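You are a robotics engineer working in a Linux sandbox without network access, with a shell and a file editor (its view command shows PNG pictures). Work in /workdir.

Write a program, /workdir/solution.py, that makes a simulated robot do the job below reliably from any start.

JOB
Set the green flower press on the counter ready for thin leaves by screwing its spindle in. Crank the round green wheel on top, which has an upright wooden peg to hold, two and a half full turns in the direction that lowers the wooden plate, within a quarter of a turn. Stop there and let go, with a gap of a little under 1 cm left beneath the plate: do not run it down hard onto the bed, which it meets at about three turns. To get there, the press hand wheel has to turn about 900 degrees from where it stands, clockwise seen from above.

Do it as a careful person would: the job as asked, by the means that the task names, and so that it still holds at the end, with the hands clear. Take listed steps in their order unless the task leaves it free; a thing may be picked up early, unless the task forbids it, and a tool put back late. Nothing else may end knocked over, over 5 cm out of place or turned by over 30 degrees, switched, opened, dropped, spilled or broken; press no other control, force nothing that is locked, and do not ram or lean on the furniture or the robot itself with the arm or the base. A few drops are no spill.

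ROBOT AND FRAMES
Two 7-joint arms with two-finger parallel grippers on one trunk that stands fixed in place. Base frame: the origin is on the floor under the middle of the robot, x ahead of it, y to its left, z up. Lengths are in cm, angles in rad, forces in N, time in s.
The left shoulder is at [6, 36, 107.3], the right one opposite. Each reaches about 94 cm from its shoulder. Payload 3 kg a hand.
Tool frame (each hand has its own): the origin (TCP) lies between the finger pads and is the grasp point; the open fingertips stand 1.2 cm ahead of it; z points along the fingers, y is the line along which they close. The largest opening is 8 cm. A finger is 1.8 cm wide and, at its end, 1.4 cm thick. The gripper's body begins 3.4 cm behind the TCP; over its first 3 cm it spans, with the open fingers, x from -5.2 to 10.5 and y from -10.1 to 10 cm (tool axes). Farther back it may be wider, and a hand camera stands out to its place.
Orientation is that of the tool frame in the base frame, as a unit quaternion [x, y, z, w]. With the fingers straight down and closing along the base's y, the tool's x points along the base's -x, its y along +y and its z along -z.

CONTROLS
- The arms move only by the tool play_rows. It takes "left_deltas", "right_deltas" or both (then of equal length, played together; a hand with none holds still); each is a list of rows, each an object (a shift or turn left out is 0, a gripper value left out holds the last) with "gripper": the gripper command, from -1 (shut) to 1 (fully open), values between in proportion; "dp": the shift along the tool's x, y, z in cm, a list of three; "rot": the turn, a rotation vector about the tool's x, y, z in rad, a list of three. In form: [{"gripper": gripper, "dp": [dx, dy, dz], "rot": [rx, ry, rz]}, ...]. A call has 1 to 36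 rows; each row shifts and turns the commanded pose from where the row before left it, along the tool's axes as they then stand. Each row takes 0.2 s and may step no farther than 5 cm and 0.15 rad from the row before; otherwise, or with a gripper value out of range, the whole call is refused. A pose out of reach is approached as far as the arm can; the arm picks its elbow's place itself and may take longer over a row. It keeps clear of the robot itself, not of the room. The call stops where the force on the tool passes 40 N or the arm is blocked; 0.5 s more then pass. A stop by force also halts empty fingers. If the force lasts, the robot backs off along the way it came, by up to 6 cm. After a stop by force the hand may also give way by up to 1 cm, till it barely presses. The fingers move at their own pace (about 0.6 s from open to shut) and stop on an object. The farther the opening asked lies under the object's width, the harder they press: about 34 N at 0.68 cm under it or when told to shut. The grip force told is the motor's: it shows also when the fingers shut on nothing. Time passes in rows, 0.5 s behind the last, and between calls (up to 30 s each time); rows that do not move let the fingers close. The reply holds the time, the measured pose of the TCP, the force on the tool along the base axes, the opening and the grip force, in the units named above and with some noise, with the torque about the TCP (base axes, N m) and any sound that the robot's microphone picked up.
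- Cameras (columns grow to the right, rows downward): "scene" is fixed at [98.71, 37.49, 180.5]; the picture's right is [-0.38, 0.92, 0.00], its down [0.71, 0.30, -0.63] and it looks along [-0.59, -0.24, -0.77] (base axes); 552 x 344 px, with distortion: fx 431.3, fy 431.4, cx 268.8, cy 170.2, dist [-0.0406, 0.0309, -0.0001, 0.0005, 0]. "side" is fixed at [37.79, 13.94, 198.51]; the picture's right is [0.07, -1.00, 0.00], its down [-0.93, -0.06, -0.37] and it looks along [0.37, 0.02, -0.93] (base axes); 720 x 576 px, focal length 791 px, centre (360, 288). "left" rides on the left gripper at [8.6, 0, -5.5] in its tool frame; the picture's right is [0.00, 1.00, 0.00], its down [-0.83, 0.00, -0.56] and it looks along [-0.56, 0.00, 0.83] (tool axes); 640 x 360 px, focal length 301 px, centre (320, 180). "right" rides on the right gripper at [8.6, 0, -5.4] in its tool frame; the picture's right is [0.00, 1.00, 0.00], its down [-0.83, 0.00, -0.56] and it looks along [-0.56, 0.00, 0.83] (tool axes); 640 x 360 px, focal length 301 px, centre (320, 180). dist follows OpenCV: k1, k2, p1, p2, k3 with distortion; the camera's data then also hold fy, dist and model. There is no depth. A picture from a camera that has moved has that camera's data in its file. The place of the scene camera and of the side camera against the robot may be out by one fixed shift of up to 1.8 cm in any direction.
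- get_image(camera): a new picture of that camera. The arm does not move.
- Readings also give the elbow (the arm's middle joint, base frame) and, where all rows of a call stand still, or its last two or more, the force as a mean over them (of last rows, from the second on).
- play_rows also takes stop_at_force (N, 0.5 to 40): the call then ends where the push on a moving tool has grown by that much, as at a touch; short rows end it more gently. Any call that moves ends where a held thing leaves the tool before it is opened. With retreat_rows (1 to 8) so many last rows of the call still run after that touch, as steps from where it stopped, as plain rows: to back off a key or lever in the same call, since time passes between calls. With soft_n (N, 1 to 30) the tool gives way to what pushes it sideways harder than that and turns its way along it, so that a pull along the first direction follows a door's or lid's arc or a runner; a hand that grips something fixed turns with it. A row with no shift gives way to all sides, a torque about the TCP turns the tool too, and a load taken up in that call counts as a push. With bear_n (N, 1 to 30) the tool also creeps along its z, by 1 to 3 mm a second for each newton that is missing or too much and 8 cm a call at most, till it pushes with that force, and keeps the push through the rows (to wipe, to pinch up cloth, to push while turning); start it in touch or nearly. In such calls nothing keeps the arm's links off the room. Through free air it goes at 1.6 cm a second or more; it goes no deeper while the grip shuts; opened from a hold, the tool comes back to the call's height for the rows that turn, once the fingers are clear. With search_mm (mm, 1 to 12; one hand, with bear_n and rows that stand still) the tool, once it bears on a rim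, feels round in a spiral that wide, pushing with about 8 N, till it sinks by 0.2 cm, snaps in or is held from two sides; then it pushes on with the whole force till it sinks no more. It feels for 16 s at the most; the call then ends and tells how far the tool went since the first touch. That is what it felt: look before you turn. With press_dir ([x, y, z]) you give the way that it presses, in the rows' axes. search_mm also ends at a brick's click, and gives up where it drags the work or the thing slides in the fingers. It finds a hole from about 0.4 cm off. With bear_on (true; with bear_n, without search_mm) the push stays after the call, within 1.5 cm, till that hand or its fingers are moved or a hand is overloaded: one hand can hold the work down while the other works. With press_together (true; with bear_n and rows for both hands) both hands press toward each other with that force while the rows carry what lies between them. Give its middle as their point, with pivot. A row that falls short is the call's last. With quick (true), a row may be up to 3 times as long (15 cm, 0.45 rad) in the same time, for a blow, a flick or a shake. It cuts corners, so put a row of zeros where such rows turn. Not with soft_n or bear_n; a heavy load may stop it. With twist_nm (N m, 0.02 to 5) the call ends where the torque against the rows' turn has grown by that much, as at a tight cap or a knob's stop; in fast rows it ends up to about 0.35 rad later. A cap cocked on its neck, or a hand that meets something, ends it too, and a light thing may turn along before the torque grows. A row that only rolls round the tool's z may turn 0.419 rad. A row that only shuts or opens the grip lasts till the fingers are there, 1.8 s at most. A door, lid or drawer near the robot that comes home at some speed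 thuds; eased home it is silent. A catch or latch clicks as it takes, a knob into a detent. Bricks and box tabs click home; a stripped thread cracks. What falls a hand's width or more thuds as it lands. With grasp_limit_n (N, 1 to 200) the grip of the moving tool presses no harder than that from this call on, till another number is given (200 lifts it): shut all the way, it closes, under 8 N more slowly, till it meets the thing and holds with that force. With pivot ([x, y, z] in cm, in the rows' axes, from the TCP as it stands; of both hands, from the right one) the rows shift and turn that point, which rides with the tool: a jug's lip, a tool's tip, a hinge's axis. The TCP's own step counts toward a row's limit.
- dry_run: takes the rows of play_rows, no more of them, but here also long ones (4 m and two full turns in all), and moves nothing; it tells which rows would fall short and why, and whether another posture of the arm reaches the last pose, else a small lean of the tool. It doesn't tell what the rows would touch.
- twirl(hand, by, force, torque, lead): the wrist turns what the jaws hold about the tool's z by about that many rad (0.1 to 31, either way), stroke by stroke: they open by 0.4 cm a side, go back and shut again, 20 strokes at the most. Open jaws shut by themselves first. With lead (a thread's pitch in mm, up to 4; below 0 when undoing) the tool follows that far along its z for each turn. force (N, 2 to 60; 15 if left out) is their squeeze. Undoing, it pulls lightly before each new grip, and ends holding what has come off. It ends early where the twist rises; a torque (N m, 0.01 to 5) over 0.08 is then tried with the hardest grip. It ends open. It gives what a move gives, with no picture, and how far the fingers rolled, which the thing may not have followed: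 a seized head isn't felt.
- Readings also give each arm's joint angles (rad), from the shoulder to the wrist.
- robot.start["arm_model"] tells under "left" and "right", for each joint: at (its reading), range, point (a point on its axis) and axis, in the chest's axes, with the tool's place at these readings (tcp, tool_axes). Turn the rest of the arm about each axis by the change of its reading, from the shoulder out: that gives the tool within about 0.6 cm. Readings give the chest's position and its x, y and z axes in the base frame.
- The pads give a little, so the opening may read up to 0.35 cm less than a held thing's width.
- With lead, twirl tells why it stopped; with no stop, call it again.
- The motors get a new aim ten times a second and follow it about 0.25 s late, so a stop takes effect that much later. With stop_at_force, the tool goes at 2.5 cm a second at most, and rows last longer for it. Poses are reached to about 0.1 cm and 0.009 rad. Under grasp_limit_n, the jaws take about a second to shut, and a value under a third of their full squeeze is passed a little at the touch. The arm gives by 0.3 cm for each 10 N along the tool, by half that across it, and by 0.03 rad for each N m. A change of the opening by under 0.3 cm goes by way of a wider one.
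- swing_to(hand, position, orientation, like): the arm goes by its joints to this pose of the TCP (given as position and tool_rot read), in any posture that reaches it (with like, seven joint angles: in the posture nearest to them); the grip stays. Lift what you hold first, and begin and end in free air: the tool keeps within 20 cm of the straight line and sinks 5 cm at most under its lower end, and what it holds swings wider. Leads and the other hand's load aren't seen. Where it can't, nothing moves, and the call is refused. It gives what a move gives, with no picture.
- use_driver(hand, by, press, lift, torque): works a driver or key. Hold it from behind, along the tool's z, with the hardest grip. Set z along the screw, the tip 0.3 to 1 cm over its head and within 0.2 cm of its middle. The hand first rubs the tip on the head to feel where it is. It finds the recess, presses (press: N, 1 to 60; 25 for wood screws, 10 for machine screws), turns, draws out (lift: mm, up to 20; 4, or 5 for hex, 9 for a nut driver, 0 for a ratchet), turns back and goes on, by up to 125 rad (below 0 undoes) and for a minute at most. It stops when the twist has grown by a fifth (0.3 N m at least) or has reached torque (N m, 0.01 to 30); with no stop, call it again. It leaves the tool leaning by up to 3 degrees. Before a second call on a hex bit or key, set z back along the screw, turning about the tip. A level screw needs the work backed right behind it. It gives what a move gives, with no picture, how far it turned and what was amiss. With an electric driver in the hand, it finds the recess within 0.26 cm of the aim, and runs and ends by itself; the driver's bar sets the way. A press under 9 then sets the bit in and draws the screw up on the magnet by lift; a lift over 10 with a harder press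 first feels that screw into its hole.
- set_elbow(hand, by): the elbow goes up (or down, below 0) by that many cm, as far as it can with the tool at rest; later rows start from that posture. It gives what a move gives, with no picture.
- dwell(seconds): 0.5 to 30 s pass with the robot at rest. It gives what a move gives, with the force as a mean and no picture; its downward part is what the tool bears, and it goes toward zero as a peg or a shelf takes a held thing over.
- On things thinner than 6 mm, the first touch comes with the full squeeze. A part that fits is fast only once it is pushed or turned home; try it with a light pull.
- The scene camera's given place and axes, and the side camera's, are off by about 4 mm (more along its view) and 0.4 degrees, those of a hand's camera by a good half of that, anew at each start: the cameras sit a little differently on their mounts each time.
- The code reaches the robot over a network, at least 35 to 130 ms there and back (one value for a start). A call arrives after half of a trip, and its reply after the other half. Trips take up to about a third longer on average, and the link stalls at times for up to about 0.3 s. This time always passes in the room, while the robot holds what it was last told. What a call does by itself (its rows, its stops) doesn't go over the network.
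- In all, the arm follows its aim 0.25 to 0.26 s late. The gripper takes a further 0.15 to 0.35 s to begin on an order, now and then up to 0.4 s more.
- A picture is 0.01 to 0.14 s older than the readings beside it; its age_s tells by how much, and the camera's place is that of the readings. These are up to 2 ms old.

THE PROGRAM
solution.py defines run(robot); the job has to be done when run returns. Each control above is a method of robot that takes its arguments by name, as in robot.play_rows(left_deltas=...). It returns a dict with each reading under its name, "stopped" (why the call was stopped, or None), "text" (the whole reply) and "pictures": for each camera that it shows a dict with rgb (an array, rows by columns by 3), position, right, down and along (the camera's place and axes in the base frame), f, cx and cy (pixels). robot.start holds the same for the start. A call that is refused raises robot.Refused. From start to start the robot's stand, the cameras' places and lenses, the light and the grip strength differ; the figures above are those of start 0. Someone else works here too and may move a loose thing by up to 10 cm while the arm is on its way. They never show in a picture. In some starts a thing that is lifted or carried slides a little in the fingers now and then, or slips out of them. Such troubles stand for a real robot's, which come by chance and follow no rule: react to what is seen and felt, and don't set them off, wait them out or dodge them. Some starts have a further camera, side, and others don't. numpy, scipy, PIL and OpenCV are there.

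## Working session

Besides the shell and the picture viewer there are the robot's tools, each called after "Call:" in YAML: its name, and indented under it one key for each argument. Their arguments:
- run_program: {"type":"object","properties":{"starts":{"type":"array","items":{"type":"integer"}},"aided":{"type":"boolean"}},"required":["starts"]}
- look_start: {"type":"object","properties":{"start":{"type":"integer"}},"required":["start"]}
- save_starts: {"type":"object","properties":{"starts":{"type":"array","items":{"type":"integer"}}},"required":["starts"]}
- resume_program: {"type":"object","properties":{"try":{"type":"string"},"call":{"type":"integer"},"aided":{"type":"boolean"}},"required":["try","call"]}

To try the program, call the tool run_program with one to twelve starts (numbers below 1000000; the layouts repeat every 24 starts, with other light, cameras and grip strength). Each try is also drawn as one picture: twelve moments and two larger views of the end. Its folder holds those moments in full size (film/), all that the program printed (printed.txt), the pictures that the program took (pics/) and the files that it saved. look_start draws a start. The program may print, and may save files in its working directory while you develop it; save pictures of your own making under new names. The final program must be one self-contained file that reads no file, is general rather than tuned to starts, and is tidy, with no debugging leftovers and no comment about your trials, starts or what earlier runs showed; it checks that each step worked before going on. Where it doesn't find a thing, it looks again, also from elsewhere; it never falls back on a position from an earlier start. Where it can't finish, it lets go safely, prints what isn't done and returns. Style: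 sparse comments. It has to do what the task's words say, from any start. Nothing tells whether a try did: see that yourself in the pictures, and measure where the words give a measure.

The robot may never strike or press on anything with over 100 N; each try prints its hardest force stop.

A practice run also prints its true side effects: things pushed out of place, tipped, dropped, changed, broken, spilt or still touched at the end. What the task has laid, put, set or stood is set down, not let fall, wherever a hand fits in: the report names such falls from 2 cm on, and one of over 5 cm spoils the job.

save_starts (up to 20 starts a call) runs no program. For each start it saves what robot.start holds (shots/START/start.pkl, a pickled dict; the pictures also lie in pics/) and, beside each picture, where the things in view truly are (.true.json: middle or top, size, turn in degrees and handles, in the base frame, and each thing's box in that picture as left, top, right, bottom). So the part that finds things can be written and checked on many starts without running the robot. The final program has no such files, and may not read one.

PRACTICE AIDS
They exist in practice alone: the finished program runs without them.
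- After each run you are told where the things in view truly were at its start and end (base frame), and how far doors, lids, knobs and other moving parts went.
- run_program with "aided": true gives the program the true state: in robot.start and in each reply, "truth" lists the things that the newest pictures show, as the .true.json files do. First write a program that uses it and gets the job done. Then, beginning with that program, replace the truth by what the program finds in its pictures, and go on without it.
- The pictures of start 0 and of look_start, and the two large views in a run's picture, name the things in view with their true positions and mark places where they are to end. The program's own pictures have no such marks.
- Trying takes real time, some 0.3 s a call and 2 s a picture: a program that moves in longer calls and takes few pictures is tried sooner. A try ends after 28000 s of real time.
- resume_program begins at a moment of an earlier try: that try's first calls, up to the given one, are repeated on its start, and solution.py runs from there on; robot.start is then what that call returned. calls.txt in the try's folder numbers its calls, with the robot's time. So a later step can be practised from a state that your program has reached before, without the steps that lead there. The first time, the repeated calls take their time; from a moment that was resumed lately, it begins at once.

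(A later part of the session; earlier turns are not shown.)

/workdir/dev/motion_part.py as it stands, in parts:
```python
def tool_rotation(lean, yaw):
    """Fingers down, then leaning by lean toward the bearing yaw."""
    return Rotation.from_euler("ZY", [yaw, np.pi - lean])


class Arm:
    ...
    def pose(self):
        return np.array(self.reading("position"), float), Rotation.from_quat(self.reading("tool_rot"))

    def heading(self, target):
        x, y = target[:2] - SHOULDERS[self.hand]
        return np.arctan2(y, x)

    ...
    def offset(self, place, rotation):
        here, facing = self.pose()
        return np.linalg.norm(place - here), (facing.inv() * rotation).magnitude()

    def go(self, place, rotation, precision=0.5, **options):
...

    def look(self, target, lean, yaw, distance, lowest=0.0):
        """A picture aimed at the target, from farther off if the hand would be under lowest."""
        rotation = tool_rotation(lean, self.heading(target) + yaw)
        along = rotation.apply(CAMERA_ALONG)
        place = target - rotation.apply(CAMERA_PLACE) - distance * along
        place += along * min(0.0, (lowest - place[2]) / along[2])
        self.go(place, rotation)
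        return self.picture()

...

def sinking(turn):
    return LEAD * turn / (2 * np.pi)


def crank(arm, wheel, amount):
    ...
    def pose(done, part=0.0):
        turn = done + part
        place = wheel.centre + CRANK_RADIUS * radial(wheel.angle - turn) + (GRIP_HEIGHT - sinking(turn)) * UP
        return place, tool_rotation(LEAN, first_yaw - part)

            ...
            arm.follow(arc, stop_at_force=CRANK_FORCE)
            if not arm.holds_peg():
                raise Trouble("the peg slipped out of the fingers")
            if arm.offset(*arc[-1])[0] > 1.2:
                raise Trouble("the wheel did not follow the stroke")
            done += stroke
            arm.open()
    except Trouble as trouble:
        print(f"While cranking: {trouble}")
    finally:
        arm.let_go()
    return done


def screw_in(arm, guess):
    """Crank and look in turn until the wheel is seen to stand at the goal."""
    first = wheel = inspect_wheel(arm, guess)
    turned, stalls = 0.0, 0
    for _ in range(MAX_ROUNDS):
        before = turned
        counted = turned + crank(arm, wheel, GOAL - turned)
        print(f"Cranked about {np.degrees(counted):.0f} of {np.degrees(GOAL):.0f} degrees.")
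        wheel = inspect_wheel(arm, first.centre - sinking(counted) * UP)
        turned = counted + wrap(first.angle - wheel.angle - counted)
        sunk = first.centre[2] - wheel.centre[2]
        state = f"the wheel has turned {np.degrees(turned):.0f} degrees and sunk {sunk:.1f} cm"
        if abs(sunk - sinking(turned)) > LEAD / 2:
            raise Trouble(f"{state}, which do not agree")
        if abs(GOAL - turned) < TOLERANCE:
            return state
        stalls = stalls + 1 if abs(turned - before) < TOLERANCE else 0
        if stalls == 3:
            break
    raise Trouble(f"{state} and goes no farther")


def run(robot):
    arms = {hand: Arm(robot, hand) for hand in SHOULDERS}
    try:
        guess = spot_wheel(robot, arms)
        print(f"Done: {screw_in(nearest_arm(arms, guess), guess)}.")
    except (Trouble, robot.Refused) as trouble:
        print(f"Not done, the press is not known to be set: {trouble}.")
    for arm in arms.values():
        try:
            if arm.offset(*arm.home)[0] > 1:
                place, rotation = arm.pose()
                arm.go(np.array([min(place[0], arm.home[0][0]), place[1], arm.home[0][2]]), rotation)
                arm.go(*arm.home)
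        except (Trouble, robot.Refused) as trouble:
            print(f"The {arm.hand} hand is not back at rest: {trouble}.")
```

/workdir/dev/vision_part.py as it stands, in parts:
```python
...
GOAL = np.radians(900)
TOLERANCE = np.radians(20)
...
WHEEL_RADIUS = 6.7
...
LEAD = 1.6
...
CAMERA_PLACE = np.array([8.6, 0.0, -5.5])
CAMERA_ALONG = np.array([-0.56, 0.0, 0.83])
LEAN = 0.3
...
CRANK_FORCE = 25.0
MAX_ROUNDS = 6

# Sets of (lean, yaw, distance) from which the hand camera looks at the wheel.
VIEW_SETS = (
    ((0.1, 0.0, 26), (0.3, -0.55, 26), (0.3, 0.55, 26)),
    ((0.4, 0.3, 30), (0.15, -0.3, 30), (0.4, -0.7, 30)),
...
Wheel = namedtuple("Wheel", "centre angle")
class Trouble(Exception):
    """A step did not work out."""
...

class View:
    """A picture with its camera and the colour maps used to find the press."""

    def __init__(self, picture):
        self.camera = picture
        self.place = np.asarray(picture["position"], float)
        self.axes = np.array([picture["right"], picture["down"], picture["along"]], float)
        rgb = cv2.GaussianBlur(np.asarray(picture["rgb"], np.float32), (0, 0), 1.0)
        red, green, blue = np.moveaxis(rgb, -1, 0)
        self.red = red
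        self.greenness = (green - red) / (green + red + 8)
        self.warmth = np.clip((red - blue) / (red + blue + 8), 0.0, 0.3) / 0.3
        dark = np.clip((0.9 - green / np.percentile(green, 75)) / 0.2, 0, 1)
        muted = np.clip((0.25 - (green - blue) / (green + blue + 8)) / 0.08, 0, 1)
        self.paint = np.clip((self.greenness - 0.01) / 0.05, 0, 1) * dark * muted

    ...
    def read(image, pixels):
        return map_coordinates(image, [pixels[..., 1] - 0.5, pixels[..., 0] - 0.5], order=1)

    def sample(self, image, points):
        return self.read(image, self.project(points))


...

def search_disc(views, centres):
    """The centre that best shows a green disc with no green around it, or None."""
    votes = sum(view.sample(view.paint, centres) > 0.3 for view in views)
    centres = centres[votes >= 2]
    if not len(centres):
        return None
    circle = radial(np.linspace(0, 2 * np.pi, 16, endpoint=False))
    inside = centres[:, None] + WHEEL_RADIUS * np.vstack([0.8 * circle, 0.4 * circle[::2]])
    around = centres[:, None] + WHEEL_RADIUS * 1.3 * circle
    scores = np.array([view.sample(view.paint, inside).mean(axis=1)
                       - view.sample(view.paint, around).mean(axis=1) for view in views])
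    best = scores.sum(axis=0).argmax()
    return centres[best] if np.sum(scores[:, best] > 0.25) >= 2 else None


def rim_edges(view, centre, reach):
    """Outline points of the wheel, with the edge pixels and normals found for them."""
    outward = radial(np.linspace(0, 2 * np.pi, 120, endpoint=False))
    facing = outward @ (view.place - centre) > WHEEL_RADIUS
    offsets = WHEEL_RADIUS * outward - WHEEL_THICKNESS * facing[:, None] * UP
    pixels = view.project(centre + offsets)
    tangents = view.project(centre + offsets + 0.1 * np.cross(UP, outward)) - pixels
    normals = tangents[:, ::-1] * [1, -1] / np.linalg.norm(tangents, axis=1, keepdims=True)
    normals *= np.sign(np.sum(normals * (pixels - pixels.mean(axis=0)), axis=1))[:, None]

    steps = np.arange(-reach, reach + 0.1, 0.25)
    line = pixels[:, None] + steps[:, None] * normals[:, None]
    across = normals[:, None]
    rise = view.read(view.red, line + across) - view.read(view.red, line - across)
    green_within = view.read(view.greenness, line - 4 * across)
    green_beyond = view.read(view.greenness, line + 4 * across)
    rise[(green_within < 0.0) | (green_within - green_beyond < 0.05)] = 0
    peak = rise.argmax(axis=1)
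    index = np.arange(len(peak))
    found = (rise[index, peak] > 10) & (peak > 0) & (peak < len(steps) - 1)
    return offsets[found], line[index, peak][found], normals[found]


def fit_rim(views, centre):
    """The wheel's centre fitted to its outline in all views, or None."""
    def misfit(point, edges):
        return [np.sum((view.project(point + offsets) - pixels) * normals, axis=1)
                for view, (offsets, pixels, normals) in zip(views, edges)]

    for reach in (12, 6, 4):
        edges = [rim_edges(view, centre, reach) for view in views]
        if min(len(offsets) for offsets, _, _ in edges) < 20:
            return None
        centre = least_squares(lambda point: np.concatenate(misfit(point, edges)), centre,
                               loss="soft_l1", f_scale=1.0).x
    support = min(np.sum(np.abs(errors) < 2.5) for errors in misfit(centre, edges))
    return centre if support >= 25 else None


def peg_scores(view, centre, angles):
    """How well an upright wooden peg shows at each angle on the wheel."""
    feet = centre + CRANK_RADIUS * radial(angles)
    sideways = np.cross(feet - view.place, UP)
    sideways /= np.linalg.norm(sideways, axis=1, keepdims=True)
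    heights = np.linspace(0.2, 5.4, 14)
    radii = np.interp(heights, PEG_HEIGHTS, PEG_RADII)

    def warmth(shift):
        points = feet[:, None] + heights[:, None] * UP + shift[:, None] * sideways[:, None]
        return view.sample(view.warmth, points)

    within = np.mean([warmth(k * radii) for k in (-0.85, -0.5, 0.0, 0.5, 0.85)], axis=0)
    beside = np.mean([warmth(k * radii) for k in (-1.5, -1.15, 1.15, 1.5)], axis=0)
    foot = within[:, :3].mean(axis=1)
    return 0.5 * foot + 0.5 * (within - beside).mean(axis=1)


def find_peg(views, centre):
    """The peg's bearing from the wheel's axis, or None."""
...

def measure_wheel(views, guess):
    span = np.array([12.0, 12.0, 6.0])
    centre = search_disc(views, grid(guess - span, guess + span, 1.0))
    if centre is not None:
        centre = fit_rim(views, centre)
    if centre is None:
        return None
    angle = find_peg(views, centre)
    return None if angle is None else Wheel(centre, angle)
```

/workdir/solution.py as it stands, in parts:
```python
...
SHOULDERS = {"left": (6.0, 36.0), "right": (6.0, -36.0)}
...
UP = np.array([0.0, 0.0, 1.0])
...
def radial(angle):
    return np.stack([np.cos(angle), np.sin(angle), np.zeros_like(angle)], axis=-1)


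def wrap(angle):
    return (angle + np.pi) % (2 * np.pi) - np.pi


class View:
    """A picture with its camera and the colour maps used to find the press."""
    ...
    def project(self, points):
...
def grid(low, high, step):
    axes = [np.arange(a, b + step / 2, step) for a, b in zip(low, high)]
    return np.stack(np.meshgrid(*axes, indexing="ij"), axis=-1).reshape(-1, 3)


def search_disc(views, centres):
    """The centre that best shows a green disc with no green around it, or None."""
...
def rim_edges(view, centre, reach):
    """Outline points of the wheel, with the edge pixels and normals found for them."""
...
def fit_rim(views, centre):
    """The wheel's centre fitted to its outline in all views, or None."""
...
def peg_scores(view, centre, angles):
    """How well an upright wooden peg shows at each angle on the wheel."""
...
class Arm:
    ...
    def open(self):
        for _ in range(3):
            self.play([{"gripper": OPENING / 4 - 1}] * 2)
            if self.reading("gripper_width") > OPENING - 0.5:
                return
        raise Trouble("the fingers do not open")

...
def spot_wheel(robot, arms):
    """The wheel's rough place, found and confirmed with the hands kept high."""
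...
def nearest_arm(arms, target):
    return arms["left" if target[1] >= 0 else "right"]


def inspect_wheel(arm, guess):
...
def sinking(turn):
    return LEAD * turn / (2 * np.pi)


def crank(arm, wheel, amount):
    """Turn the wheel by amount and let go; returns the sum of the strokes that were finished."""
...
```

View /workdir/runs/008_start20/film.png

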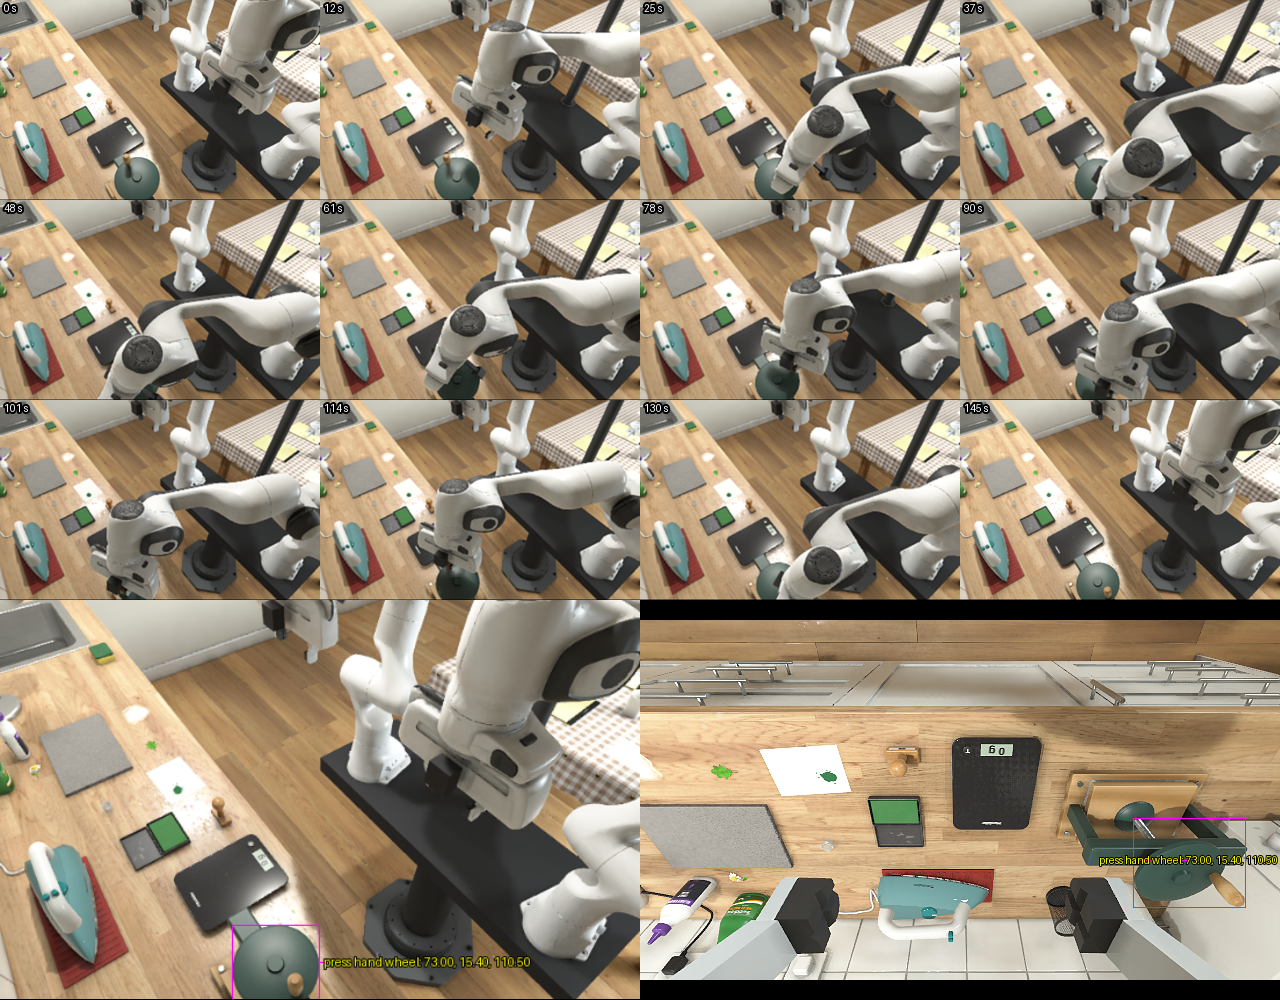

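```bash
cd /workdir; cat runs/008_start20/calls.txt | tr '\n' ';'; ls runs/008_start20/pics
```

```text
1 2.1 s play_rows;2 2.2 s get_image;3 4.1 s play_rows;4 4.2 s get_image;5 6.2 s play_rows;6 6.2 s get_image;7 8.0 s play_rows;8 8.1 s get_image;9 10.9 s play_rows;10 10.9 s get_image;11 12.5 s play_rows;12 14.0 s play_rows;13 18.4 s play_rows;14 20.4 s play_rows;15 25.1 s play_rows;16 27.1 s play_rows;17 30.6 s play_rows;18 31.6 s play_rows;19 33.1 s play_rows;20 37.3 s play_rows;21 39.0 s play_rows;22 42.6 s play_rows;23 44.2 s play_rows;24 48.3 s play_rows;25 49.7 s play_rows;26 53.2 s play_rows;27 55.1 s play_rows;28 59.1 s play_rows;29 60.9 s play_rows;30 64.4 s play_rows;31 66.0 s play_rows;32 69.9 s play_rows;33 71.7 s play_rows;34 75.3 s play_rows;35 76.2 s play_rows;36 77.6 s play_rows;37 81.7 s play_rows;38 83.3 s play_rows;39 86.8 s play_rows;40 87.8 s play_rows;41 89.7 s play_rows;42 93.8 s play_rows;43 95.6 s play_rows;44 99.1 s play_rows;45 100.1 s play_rows;46 101.5 s play_rows;47 105.4 s play_rows;48 107.6 s play_rows;49 111.2 s play_rows;50 112.1 s play_rows;51 113.7 s play_rows;52 117.7 s play_rows;53 119.0 s play_rows;54 122.6 s play_rows;55 123.5 s play_rows;56 125.4 s play_rows;57 129.5 s play_rows;58 131.3 s play_rows;59 132.3 s play_rows;60 133.8 s play_rows;61 136.0 s play_rows;62 136.1 s get_image;63 137.8 s play_rows;64 137.9 s get_image;65 140.7 s play_rows;66 140.7 s get_image;67 143.5 s play_rows;68 145.0 s play_rows;000_left.json
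000_left.png
000_right.json
000_right.png
000_scene.json
000_scene.png
000_side.json
000_side.png
002_left.json
002_left.png
004_left.json
004_left.png
007_left.json
007_left.png
009_left.json
009_left.png
011_left.json
011_left.png
083_left.json
083_left.png
086_left.json
086_left.png
088_left.json
088_left.png
```

```bash
cd /workdir; cp solution.py dev/v1.py; cat dev/v1.py > solution.py; cat >> solution.py <<'E'

import pickle
def run(robot):
    arms = {hand: Arm(robot, hand) for hand in SHOULDERS}
    guess = spot_wheel(robot, arms)
    arm = nearest_arm(arms, guess)
    data = []
    global measure_wheel
    orig = measure_wheel
    def spy(views, guess):
        w = orig(views, guess)
        tr = [t for t in arm.reply['truth'] if t['name']=='press hand wheel'][0]
        data.append(dict(shots=[v.camera for v in views], aim=guess, truth=tr))
        if w is None: print('NONE', tr['now'])
        else: print('now', tr['now'], 'angle err', round(np.degrees(wrap(w.angle+np.pi/2+np.radians(tr['now']))),1), 'centre err', np.round(w.centre-[tr['pivot'][0],tr['pivot'][1],115.5-tr['now']/360*1.6],2))
        return w
    measure_wheel = spy
    wheel = inspect_wheel(arm, guess)
    step = 93 if guess[1] < 18 else 72
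    for k in range(900//step):
        try:
            crank(arm, wheel, np.radians(step))
        except Trouble as t:
            print('TROUBLE', t)
        wheel = inspect_wheel(arm, wheel.centre-sinking(np.radians(step))*UP)
    pickle.dump(data, open('angles.pkl','wb'))
E
```

```text
(no output)
```

Call:
run_program:
  starts: [22,4]
  aided: true

```text
start 22: the program ran to its end; ended at 266 s after 148 calls; force stops 0; side effects: none; picture: runs/009_start22/film.png
truly, at the start (base frame, cm): press hand wheel middle [73.0, 14.6, 114.5], turned to 0.0 degrees (shut 0.0, open 1092.0); microwave power dial middle [75.1, 42.6, 110.4], turned to 180.0 degrees (shut 0.0, open 180.0); press platen middle [73.0, 15.0, 99.0], slid to 0.0 (shut 0.0, open 4.8); letter scale tare button middle [59.4, -19.5, 92.9], slid to -0.0 (shut 0.0, open 0.2); rubber stamp middle [61.0, -32.0, 94.9], turned -90.0 degrees
truly, at the end (base frame, cm): press hand wheel middle [72.6, 15.1, 110.8], turned to 824.9 degrees (shut 0.0, open 1092.0); microwave power dial middle [75.1, 42.6, 110.4], turned to 180.0 degrees (shut 0.0, open 180.0); microwave timer dial middle [75.1, 42.6, 100.7], turned to 0.0 degrees (shut 0.0, open 300.0); press platen middle [73.0, 15.0, 95.3], slid to 3.67 (shut 0.0, open 4.8); letter scale tare button middle [59.4, -19.5, 92.9], slid to -0.0 (shut 0.0, open 0.2); rubber stamp middle [61.0, -32.0, 94.9], turned -90.0 degrees
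truly, parts that move: press hand wheel turns from 0 (shut) to 1092 (open) degrees: 0 at the start, 0 to 824.9 on the way, 824.9 at the end; microwave power dial turns from 0 (shut) to 180 (open) degrees: 180 at the start, 180 to 180 on the way, 180 at the end; press platen slides from 0 (shut) to 48 (open) mm: 0 at the start, 0 to 36.7 on the way, 36.7 at the end; letter scale tare button slides from 0 (shut) to 2 (open) mm: -0 at the start, -0 to -0 on the way, -0 at the end; microwave timer dial turns from 0 (shut) to 300 (open) degrees: 0 at the start, 0 to 0 on the way, 0 at the end
now 0.0 angle err 0.0 centre err [-0.11  0.09  0.03]
now 90.8 angle err -0.2 centre err [-0.2   0.07  0.08]
now 181.7 angle err -1.8 centre err [-0.13  0.06  0.01]
now 271.5 angle err 0.0 centre err [-0.11  0.05 -0.  ]
now 363.3 angle err -0.2 centre err [-0.08  0.12 -0.01]
now 455.9 angle err 0.9 centre err [-0.03  0.09 -0.02]
now 547.0 angle err -3.5 centre err [-0.33  0.01  0.08]
now 639.3 angle err -0.2 centre err [-0.14  0.05  0.02]
now 731.4 angle err -0.1 centre err [-0.05  0.13 -0.04]
NONE 824.9
now 824.9 angle err 0.9 centre err [-0.01  0.12 -0.03]

start 4: the program ran to its end; ended at 302 s after 188 calls; force stops 0; side effects: none; picture: runs/009_start4/film.png
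truly, at the start (base frame, cm): press hand wheel middle [73.0, 19.6, 114.5], turned to 0.0 degrees (shut 0.0, open 1092.0); rubber stamp middle [61.0, -27.0, 94.9], turned -90.0 degrees; letter scale tare button middle [59.4, -14.5, 92.9], slid to -0.0 (shut 0.0, open 0.2)
truly, at the end (base frame, cm): press hand wheel middle [72.7, 20.2, 110.7], turned to 839.9 degrees (shut 0.0, open 1092.0); press platen middle [73.0, 20.0, 95.3], slid to 3.73 (shut 0.0, open 4.8); microwave power dial middle [75.1, 47.6, 110.4], turned to 180.0 degrees (shut 0.0, open 180.0); microwave timer dial middle [75.1, 47.6, 100.7], turned to 0.0 degrees (shut 0.0, open 300.0); letter scale middle [68.0, -9.0, 91.9], turned -90.0 degrees; rubber stamp middle [61.0, -27.0, 94.9], turned -90.0 degrees; letter scale tare button middle [59.4, -14.5, 92.9], slid to -0.0 (shut 0.0, open 0.2)
truly, parts that move: press hand wheel turns from 0 (shut) to 1092 (open) degrees: 0 at the start, 0 to 839.9 on the way, 839.9 at the end; letter scale tare button slides from 0 (shut) to 2 (open) mm: -0 at the start, -0 to -0 on the way, -0 at the end; microwave power dial turns from 0 (shut) to 180 (open) degrees: 180 at the start, 180 to 180 on the way, 180 at the end; press platen slides from 0 (shut) to 48 (open) mm: 0 at the start, 0 to 37.3 on the way, 37.3 at the end; microwave timer dial turns from 0 (shut) to 300 (open) degrees: 0 at the start, 0 to 0 on the way, 0 at the end
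now 0.0 angle err 1.5 centre err [-0.    0.   -0.05]
now 67.8 angle err -0.2 centre err [ 0.04 -0.02 -0.1 ]
now 136.7 angle err 0.2 centre err [ 0.03 -0.01 -0.11]
now 207.9 angle err -4.1 centre err [-0.4   0.01  0.05]
now 278.8 angle err -0.2 centre err [-0.01  0.   -0.1 ]
now 349.4 angle err 0.4 centre err [ 0.03 -0.05 -0.1 ]
now 418.4 angle err 0.4 centre err [ 0.02 -0.01 -0.13]
now 487.1 angle err 0.1 centre err [-0.    0.01 -0.07]
now 557.4 angle err -2.6 centre err [-0.13 -0.02 -0.02]
now 630.4 angle err -0.1 centre err [-0.21  0.03  0.  ]
now 702.8 angle err 0.8 centre err [-0.03  0.   -0.06]
now 770.4 angle err 0.4 centre err [ 0.03 -0.02 -0.12]
now 839.9 angle err 0.4 centre err [ 0.04 -0.03 -0.1 ]
```

```bash
cd /workdir; cp dev/v1.py solution.py; cat > dev/dbg.py <<'E'
import sys, pickle, numpy as np, cv2
sys.path.insert(0,'/workdir')
import solution as S
np.set_printoptions(precision=2, suppress=True)
A=pickle.load(open('runs/009_start22/angles.pkl','rb')); B=pickle.load(open('runs/009_start4/angles.pkl','rb'))
rows=[]
for d in (A[9],A[6],B[3]):
    V=[S.View(p) for p in d['shots']]
    tr=d['truth']; c=np.array([tr['pivot'][0],tr['pivot'][1],115.5-tr['now']/360*1.6])
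    span=np.array([12,12,6.]); c0=S.search_disc(V,S.grid(d['aim']-span,d['aim']+span,1.0))
    c1=S.fit_rim(V,c0)
    print(tr['now'],c0-c,None if c1 is None else c1-c)
    cc=c0 if c1 is None else c1
    angles=np.radians(np.arange(-180,180,.5)); sc=np.array([S.peg_scores(v,cc,angles) for v in V]); m=sc.mean(0)
    print(sc[:,m.argmax()],m[abs(S.wrap(angles-angles[m.argmax()]))>.7].max())
    r=[]
    for v in V:
        im=cv2.resize(v.camera['rgb'][70:290,200:440,::-1],None,fx=2,fy=2,interpolation=cv2.INTER_CUBIC)
        o,p,n=S.rim_edges(v,cc,4); print(len(o))
        for q in p: cv2.circle(im,(int((q[0]-200)*2),int((q[1]-70)*2)),2,(0,0,255),-1)
        for q in v.project(cc+6.7*S.radial(np.linspace(0,6.28,60))): cv2.circle(im,(int((q[0]-200)*2),int((q[1]-70)*2)),1,(0,255,255),-1)
        r.append(im)
    rows.append(np.hstack(r))
cv2.imwrite('m_f.png',np.vstack(rows))
E
python3 dev/dbg.py
```

```text
824.9 [ 5.95 -1.87 -5.04] None
[0.59 0.05 0.02] 0.17641993
35
24
15
547.0 [-1.03  0.09 -1.03] [-0.33  0.01  0.08]
[0.71 0.79 0.66] 0.26878178
50
63
65
207.9 [-1.97 -0.01 -0.11] [-0.4   0.01  0.05]
[0.68 0.58 0.7 ] 0.10468312
58
67
62
```

View /workdir/m_f.png

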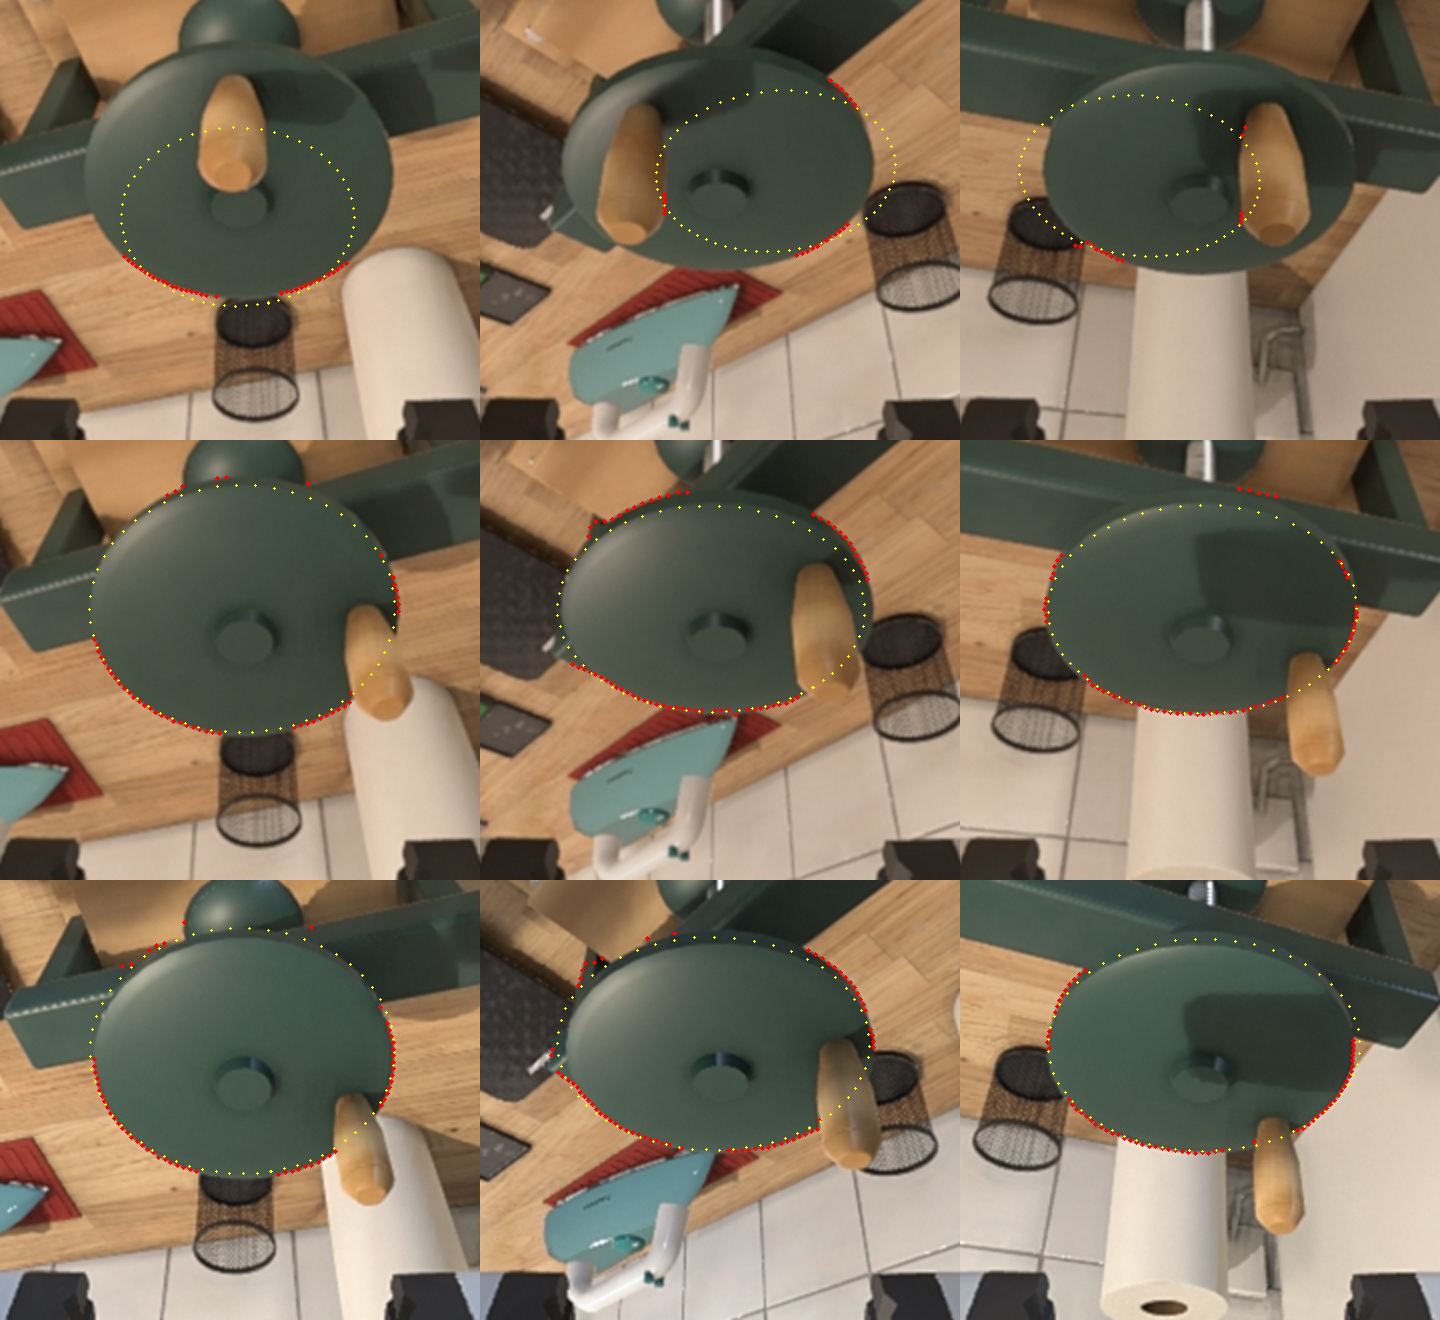

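```bash
cd /workdir; python3 - <<'E'
s=open('dev/vision_part.py').read()
a=s.index('def search_disc'); b=s.index('def rim_edges')
s=s[:a]+'''def search_discs(views, centres, count=1):
    """The centres that best show a green disc with no green around it, best first."""
    votes = sum(view.sample(view.paint, centres) > 0.3 for view in views)
    centres = centres[votes >= 2]
    circle = radial(np.linspace(0, 2 * np.pi, 16, endpoint=False))
    inside = centres[:, None] + WHEEL_RADIUS * np.vstack([0.8 * circle, 0.4 * circle[::2]])
    around = centres[:, None] + WHEEL_RADIUS * 1.25 * circle
    scores = np.array([view.sample(view.paint, inside).mean(axis=1)
                       - view.sample(view.paint, around).mean(axis=1) for view in views])
    order = np.argsort(-scores.sum(axis=0))
    centres = centres[order][np.sum(scores[:, order] > 0.2, axis=0) >= 2]
    found = []
    while len(centres) and len(found) < count:
        found.append(centres[0])
        centres = centres[np.linalg.norm(centres - centres[0], axis=1) > 2.5]
    return found


'''+s[b:]
a=s.index('def fit_rim'); b=s.index('def peg_scores')
s=s[:a]+'''def fit_rim(views, centre):
    """The wheel's centre fitted to its outline, and how many edge points of each view bear it out."""
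    def misfit(point, edges):
        return [np.sum((view.project(point + offsets) - pixels) * normals, axis=1)
                for view, (offsets, pixels, normals) in zip(views, edges)]

    for reach, scale in ((12, 2.0), (8, 1.0), (4, 0.6)):
        edges = [rim_edges(view, centre, reach) for view in views]
        if min(len(offsets) for offsets, _, _ in edges) < 10:
            return centre, np.zeros(len(views))
        centre = least_squares(lambda point: np.concatenate(misfit(point, edges)), centre,
                               loss="cauchy", f_scale=scale).x
    return centre, np.array([np.sum(np.abs(errors) < 2.0) for errors in misfit(centre, edges)])


'''+s[b:]
a=s.index('def measure_wheel')
s=s[:a]+'''def measure_wheel(views, guess):
    span = np.array([12.0, 12.0, 6.0])
    fits = [fit_rim(views, centre) for centre in search_discs(views, grid(guess - span, guess + span, 1.0), 10)]
    fits = [fit for fit in fits if fit[1].min() >= 25]
    if not fits:
        return None
    centre, _ = max(fits, key=lambda fit: fit[1].sum())
    angle = find_peg(views, centre)
    return None if angle is None else Wheel(centre, angle)
'''
open('dev/vision_part.py','w').write(s)
E
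cat > dev/test_vis2.py <<'E'
import sys, pickle, glob, json, time, numpy as np, cv2
sys.path.insert(0,'/workdir/dev')
import vision_part as S
np.set_printoptions(precision=2, suppress=True)
data=[]
for d in sorted(glob.glob('runs/005_*')):
    s=pickle.load(open(d+'/views.pkl','rb')); data.append((d,s['shots'],s['aim'],s['c']+[0,0,.5],0.))
for d in sorted(glob.glob('runs/009_*')):
    for e in pickle.load(open(d+'/angles.pkl','rb')):
        tr=e['truth']; data.append((d,e['shots'],e['aim'],np.array([tr['pivot'][0],tr['pivot'][1],115.5-tr['now']/360*1.6]),tr['now']))
rng=np.random.default_rng(0)
def deg(p,gain=(1,1,1),blur=0,noise=0,gamma=1):
    im=p['rgb'].astype(np.float32)
    im=255*(im/255)**gamma*np.array(gain,np.float32)
    if blur: im=cv2.GaussianBlur(im,(0,0),blur)
    im=im+rng.normal(0,1,im.shape)*noise
    return dict(p,rgb=np.clip(im,0,255).astype(np.uint8))
tests=dict(plain={},warm=dict(gain=(1.07,.98,.9)),cool=dict(gain=(.92,1,1.1)),green=dict(gain=(.95,1.05,.95)),magenta=dict(gain=(1.04,.95,1.04)),dark=dict(gain=(.5,.5,.5),noise=3),bright=dict(gain=(1.4,1.4,1.4),gamma=.8),blur=dict(blur=1.5),noise=dict(noise=8))
for name,kw in tests.items():
    E=[];miss=[];t=time.time()
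    for d,shots,aim,c,now in data:
        w=S.measure_wheel([S.View(deg(p,**kw)) for p in shots],aim)
        if w is None: miss.append((d[5:],now)); continue
        E.append([*(w.centre-c),np.degrees(S.wrap(w.angle+np.pi/2+np.radians(now)))])
    E=np.array(E)
    print(name,'mean',E.mean(0),'maxabs',abs(E).max(0),'miss',miss,round((time.time()-t)/len(data),2))
E
python3 dev/test_vis2.py
```

```text
plain mean [-0.01  0.01 -0.11  0.21] maxabs [0.24 0.23 0.39 2.5 ] miss [] 1.64
warm mean [ 0.01  0.02 -0.13 -0.11] maxabs [0.27 0.23 0.39 2.4 ] miss [('009_start22', 824.9)] 0.95
cool mean [-0.04  0.01 -0.09  0.6 ] maxabs [0.24 0.23 0.39 3.9 ] miss [('009_start4', 702.8)] 0.94
green mean [-0.03  0.01 -0.1   0.12] maxabs [0.23 0.23 0.39 2.5 ] miss [] 0.88
magenta mean [ 0.02  0.02 -0.13  0.2 ] maxabs [0.14 0.23 0.39 2.5 ] miss [('009_start22', 181.7)] 0.69
dark mean [-0.03  0.02 -0.09  0.17] maxabs [0.26 0.24 0.38 2.5 ] miss [] 0.96
bright mean [-0.01  0.01 -0.13  0.38] maxabs [0.25 0.23 0.41 3.  ] miss [] 1.07
blur mean [-0.02  0.02 -0.11  0.21] maxabs [0.24 0.23 0.39 3.1 ] miss [] 0.81
noise mean [-0.02  0.01 -0.1   0.21] maxabs [0.23 0.23 0.4  3.  ] miss [] 1.23
```

```bash
cd /workdir; python3 - <<'E'
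s=open('dev/vision_part.py').read()
s=s.replace('''class View:
''','''def white_balanced(rgb):
    pixels = rgb[::4, ::4].reshape(-1, 3)
    pixels = pixels[pixels.max(axis=1) <= max(245, np.median(pixels.max(axis=1)))]
    whiteness = pixels.min(axis=1)
    white = np.median(pixels[whiteness >= np.percentile(whiteness, 90)], axis=0) + 1
    return rgb * np.clip(white[1] / white, 0.85, 1.25)


class View:
''')
s=s.replace("np.moveaxis(rgb, -1, 0)","np.moveaxis(white_balanced(rgb), -1, 0)")
s=s.replace("np.clip((red - blue) / (red + blue + 8), 0.0, 0.3) / 0.3","np.clip((red - blue) / (red + blue + 8) / 0.22, 0, 1)")
s=s.replace("(self.greenness - 0.01) / 0.05","(self.greenness - 0.025) / 0.05")
s=s.replace("(green_within < 0.0)","(green_within < 0.02)")
s=s.replace("(0.25 - (green - blue)","(0.22 - (green - blue)")
open('dev/vision_part.py','w').write(s)
E
python3 dev/test_vis2.py
cat > dev/test_coarse.py <<'E'
import sys, pickle, glob, json, time, numpy as np
sys.path.insert(0,'/workdir/dev')
import vision_part as S
np.set_printoptions(precision=1, suppress=True)
G=S.grid((35,-75,85),(100,75,135),2.0)
for i in range(40):
    s=pickle.load(open(f'shots/{i}/start.pkl','rb'))
    tr=[t for t in json.load(open(f'shots/{i}/pics/000_left.true.json'))['things'] if t['name']=='press hand wheel'][0]
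    c=np.array(tr['pivot'])+[0,0,0.5]
    V={k:S.View(p) for k,p in s['pictures'].items()}
    out=[]
    for keys in (('scene','left','right','side'),('scene','left','right')):
        e=S.search_discs([V[k] for k in keys],G)
        out.append(None if not e else e[0]-c)
    if any(o is None or np.linalg.norm(o)>3 for o in out): print(i,*out)
print(S.search_discs([V['left']],G))
E
python3 dev/test_coarse.py
```

```text
plain mean [-0.04  0.01 -0.09  0.19] maxabs [0.26 0.23 0.39 3.  ] miss [] 1.17
warm mean [-0.04  0.01 -0.09  0.13] maxabs [0.26 0.24 0.39 3.  ] miss [] 0.95
cool mean [-0.04  0.01 -0.09  0.23] maxabs [0.24 0.23 0.39 3.  ] miss [] 0.91
green mean [-0.03  0.01 -0.1   0.24] maxabs [0.26 0.23 0.39 3.  ] miss [] 1.32
magenta mean [-0.03  0.01 -0.1   0.17] maxabs [0.25 0.23 0.39 3.  ] miss [] 1.11
dark mean [-0.04  0.02 -0.08  0.31] maxabs [0.29 0.24 0.39 3.  ] miss [] 0.88
bright mean [-0.02  0.01 -0.12  0.44] maxabs [0.25 0.24 0.41 3.  ] miss [] 1.12
blur mean [-0.05  0.02 -0.09  0.38] maxabs [0.33 0.24 0.39 3.1 ] miss [] 1.07
noise mean [-0.04  0.01 -0.09  0.37] maxabs [0.24 0.23 0.4  3.  ] miss [] 1.21
8 [ 2.   0.  -2.5] [ 2.   0.  -2.5]
9 [ 0.  -1.  -0.5] [-4.   1.   1.5]
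28 [ 0.  -1.  -0.5] [ 4.  -1.  -2.5]
33 [-2.   1.   1.5] [ 2.   1.  -2.5]
[]
```

```bash
cd /workdir; python3 - <<'E'
v=open('dev/vision_part.py').read()
v=v.replace('''# Sets of (lean, yaw, distance) from which the hand camera looks at the wheel.
VIEW_SETS = (''','''# Sets of (lean, yaw, distance) from which the hand camera looks at the wheel.
OVERVIEW = ((0.3, 0.25, 36), (0.3, -0.35, 36))
CLOSE_VIEWS = (''')
v=v.replace("MAX_ROUNDS = 6\n","MAX_ROUNDS = 8\nMAX_STALLS = 3\n")
v=v.replace('''    fits = [fit_rim(views, centre) for centre in search_discs(views, grid(guess - span, guess + span, 1.0), 10)]
    fits = [fit for fit in fits if fit[1].min() >= 25]
    if not fits:
        return None
    centre, _ = max(fits, key=lambda fit: fit[1].sum())
''','''    candidates = search_discs(views, grid(guess - span, guess + span, 1.0), count=10)
    fits = [fit_rim(views, centre) for centre in candidates]
    fits = [(centre, support) for centre, support in fits if support.min() >= 25]
    if not fits:
        return None
    centre, _ = max(fits, key=lambda fit: fit[1].sum())
''')
v=v.replace('''    votes = sum(view.sample(view.paint, centres) > 0.3 for view in views)
''','''    if len(views) < 2:
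        return []
    votes = sum(view.sample(view.paint, centres) > 0.3 for view in views)
''')
open('dev/vision_part.py','w').write(v)

m=open('dev/motion_part.py').read()
a=m.index('    def look(self'); b=m.index('def sinking')
m=m[:a]+'''    def rest(self):
        if self.offset(*self.home)[0] < 1 and self.offset(*self.home)[1] < 0.05:
            return
        self.open()
        place, rotation = self.pose()
        x, _, z = self.home[0]
        self.go(np.array([min(place[0], x), place[1], z]), rotation)
        self.go(*self.home)

    def pictures_from(self, poses):
        views = []
        for place, rotation in poses:
            try:
                self.go(place, rotation)
            except Trouble as trouble:
                print(f"While looking: {trouble}.")
                continue
            views.append(View(self.robot.get_image(camera=self.hand)["pictures"][self.hand]))
        return views

    def look_at(self, target, view_set, lowest=0.0):
        """Pictures aimed at the target, from farther off where the hand would be under lowest."""
        poses = []
        for lean, yaw, distance in view_set:
            rotation = tool_rotation(lean, self.heading(target) + yaw)
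            along = rotation.apply(CAMERA_ALONG)
            place = target - rotation.apply(CAMERA_PLACE) - distance * along
            poses.append((place + along * min(0.0, (lowest - place[2]) / along[2]), rotation))
        return self.pictures_from(poses)


def nearest_arm(arms, target):
    return arms["left" if target[1] >= 0 else "right"]


def spot_wheel(robot, arms):
    """The wheel's rough place, found and confirmed with the hands kept high."""
    room = grid((35, -75, 85), (100, 75, 135), 2.0)
    views = [View(picture) for picture in robot.start["pictures"].values()]
    for pans in ((), (0.0,), (0.6, -0.6), (1.1, -1.1)):
        for arm in arms.values():
            views += arm.pictures_from([(arm.home[0], tool_rotation(LEAN, pan)) for pan in pans])
        for guess in search_discs(views, room):
            arm = nearest_arm(arms, guess)
            overview = arm.look_at(guess, OVERVIEW, lowest=arm.home[0][2] - 2)
            views += overview
            for centre in search_discs(views, room):
                if search_discs(overview, centre[None]):
                    return centre
    raise Trouble("the press wheel was not found")


def inspect_wheel(arm, guess):
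    for view_set in CLOSE_VIEWS:
        wheel = measure_wheel(arm.look_at(guess + 1.5 * UP, view_set), guess)
        if wheel is not None:
            return wheel
    raise Trouble("the wheel and its peg could not be made out")


'''+m[b:]
m=m.replace('print(f"While cranking: {trouble}")','print(f"While cranking: {trouble}.")')
a=m.index('def screw_in')
m=m[:a]+'''def screw_in(arm, guess):
    """Crank and look in turn until the wheel is seen to stand at the goal."""
    first = wheel = inspect_wheel(arm, guess)
    turned, stalls = 0.0, 0
    for _ in range(MAX_ROUNDS):
        before = turned
        counted = turned + crank(arm, wheel, GOAL - turned)
        print(f"The strokes add up to {np.degrees(counted):.0f} of {np.degrees(GOAL):.0f} degrees.")
        wheel = inspect_wheel(arm, np.append(wheel.centre[:2], first.centre[2] - sinking(counted)))
        # The peg's bearing gives the angle, the strokes the whole turns; the sinking checks both.
        turned = counted + wrap(first.angle - wheel.angle - counted)
        sunk = first.centre[2] - wheel.centre[2]
        state = f"the wheel has turned {np.degrees(turned):.0f} degrees and sunk {sunk:.1f} cm"
        if abs(sunk - sinking(turned)) > LEAD / 2:
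            raise Trouble(f"{state}, which do not agree")
        if abs(GOAL - turned) < TOLERANCE:
            return state
        stalls = stalls + 1 if abs(turned - before) < TOLERANCE else 0
        if stalls == MAX_STALLS:
            break
    raise Trouble(f"{state}, not the {np.degrees(GOAL):.0f} degrees asked")


def run(robot):
    arms = {hand: Arm(robot, hand) for hand in SHOULDERS}
    try:
        guess = spot_wheel(robot, arms)
        state = screw_in(nearest_arm(arms, guess), guess)
        print(f"The press is set: {state}.")
    except (Trouble, robot.Refused) as trouble:
        print(f"Setting the press is not done: {trouble}.")
    for arm in arms.values():
        try:
            arm.rest()
        except (Trouble, robot.Refused) as trouble:
            print(f"The {arm.hand} hand is not back at rest: {trouble}.")
'''
m=m.replace('''        if self.offset(*self.home)[0] < 1 and self.offset(*self.home)[1] < 0.05:
            return
''','''        distance, angle = self.offset(*self.home)
        if distance < 1 and angle < 0.05:
            return
''')
open('dev/motion_part.py','w').write(m)
E
cat dev/vision_part.py dev/motion_part.py > dev/v2.py
cat dev/v2.py > solution.py; cat >> solution.py <<'E'

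_run = run
def run(robot):
    global measure_wheel, GOAL
    key = round(robot.start['left_position'][0], 1)
    mode = {37.3:'blind', 46.2:'shift', 42.7:'bias', 41.6:'bed', 41.7:'bed', 37.5:'onpeg'}[key]
    print('MODE', mode)
    orig = measure_wheel; n = [0]
    def spy(views, guess):
        w = orig(views, guess); n[0] += 1
        if n[0] == 1 and mode == 'shift': w = Wheel(w.centre+[2.2,2.2,0], w.angle)
        if n[0] == 1 and mode == 'onpeg': w = Wheel(w.centre+[-1.7,2.5,0], w.angle)
        if n[0] == 1 and mode == 'bias': w = Wheel(w.centre+[0.9,0.3,0], w.angle)
        return w
    measure_wheel = spy
    if mode == 'blind':
        for p in robot.start['pictures'].values(): p['rgb'] = np.zeros_like(p['rgb'])
    if mode == 'bed': GOAL = np.radians(1200)
    _run(robot)
E
```

```text
(no output)
```

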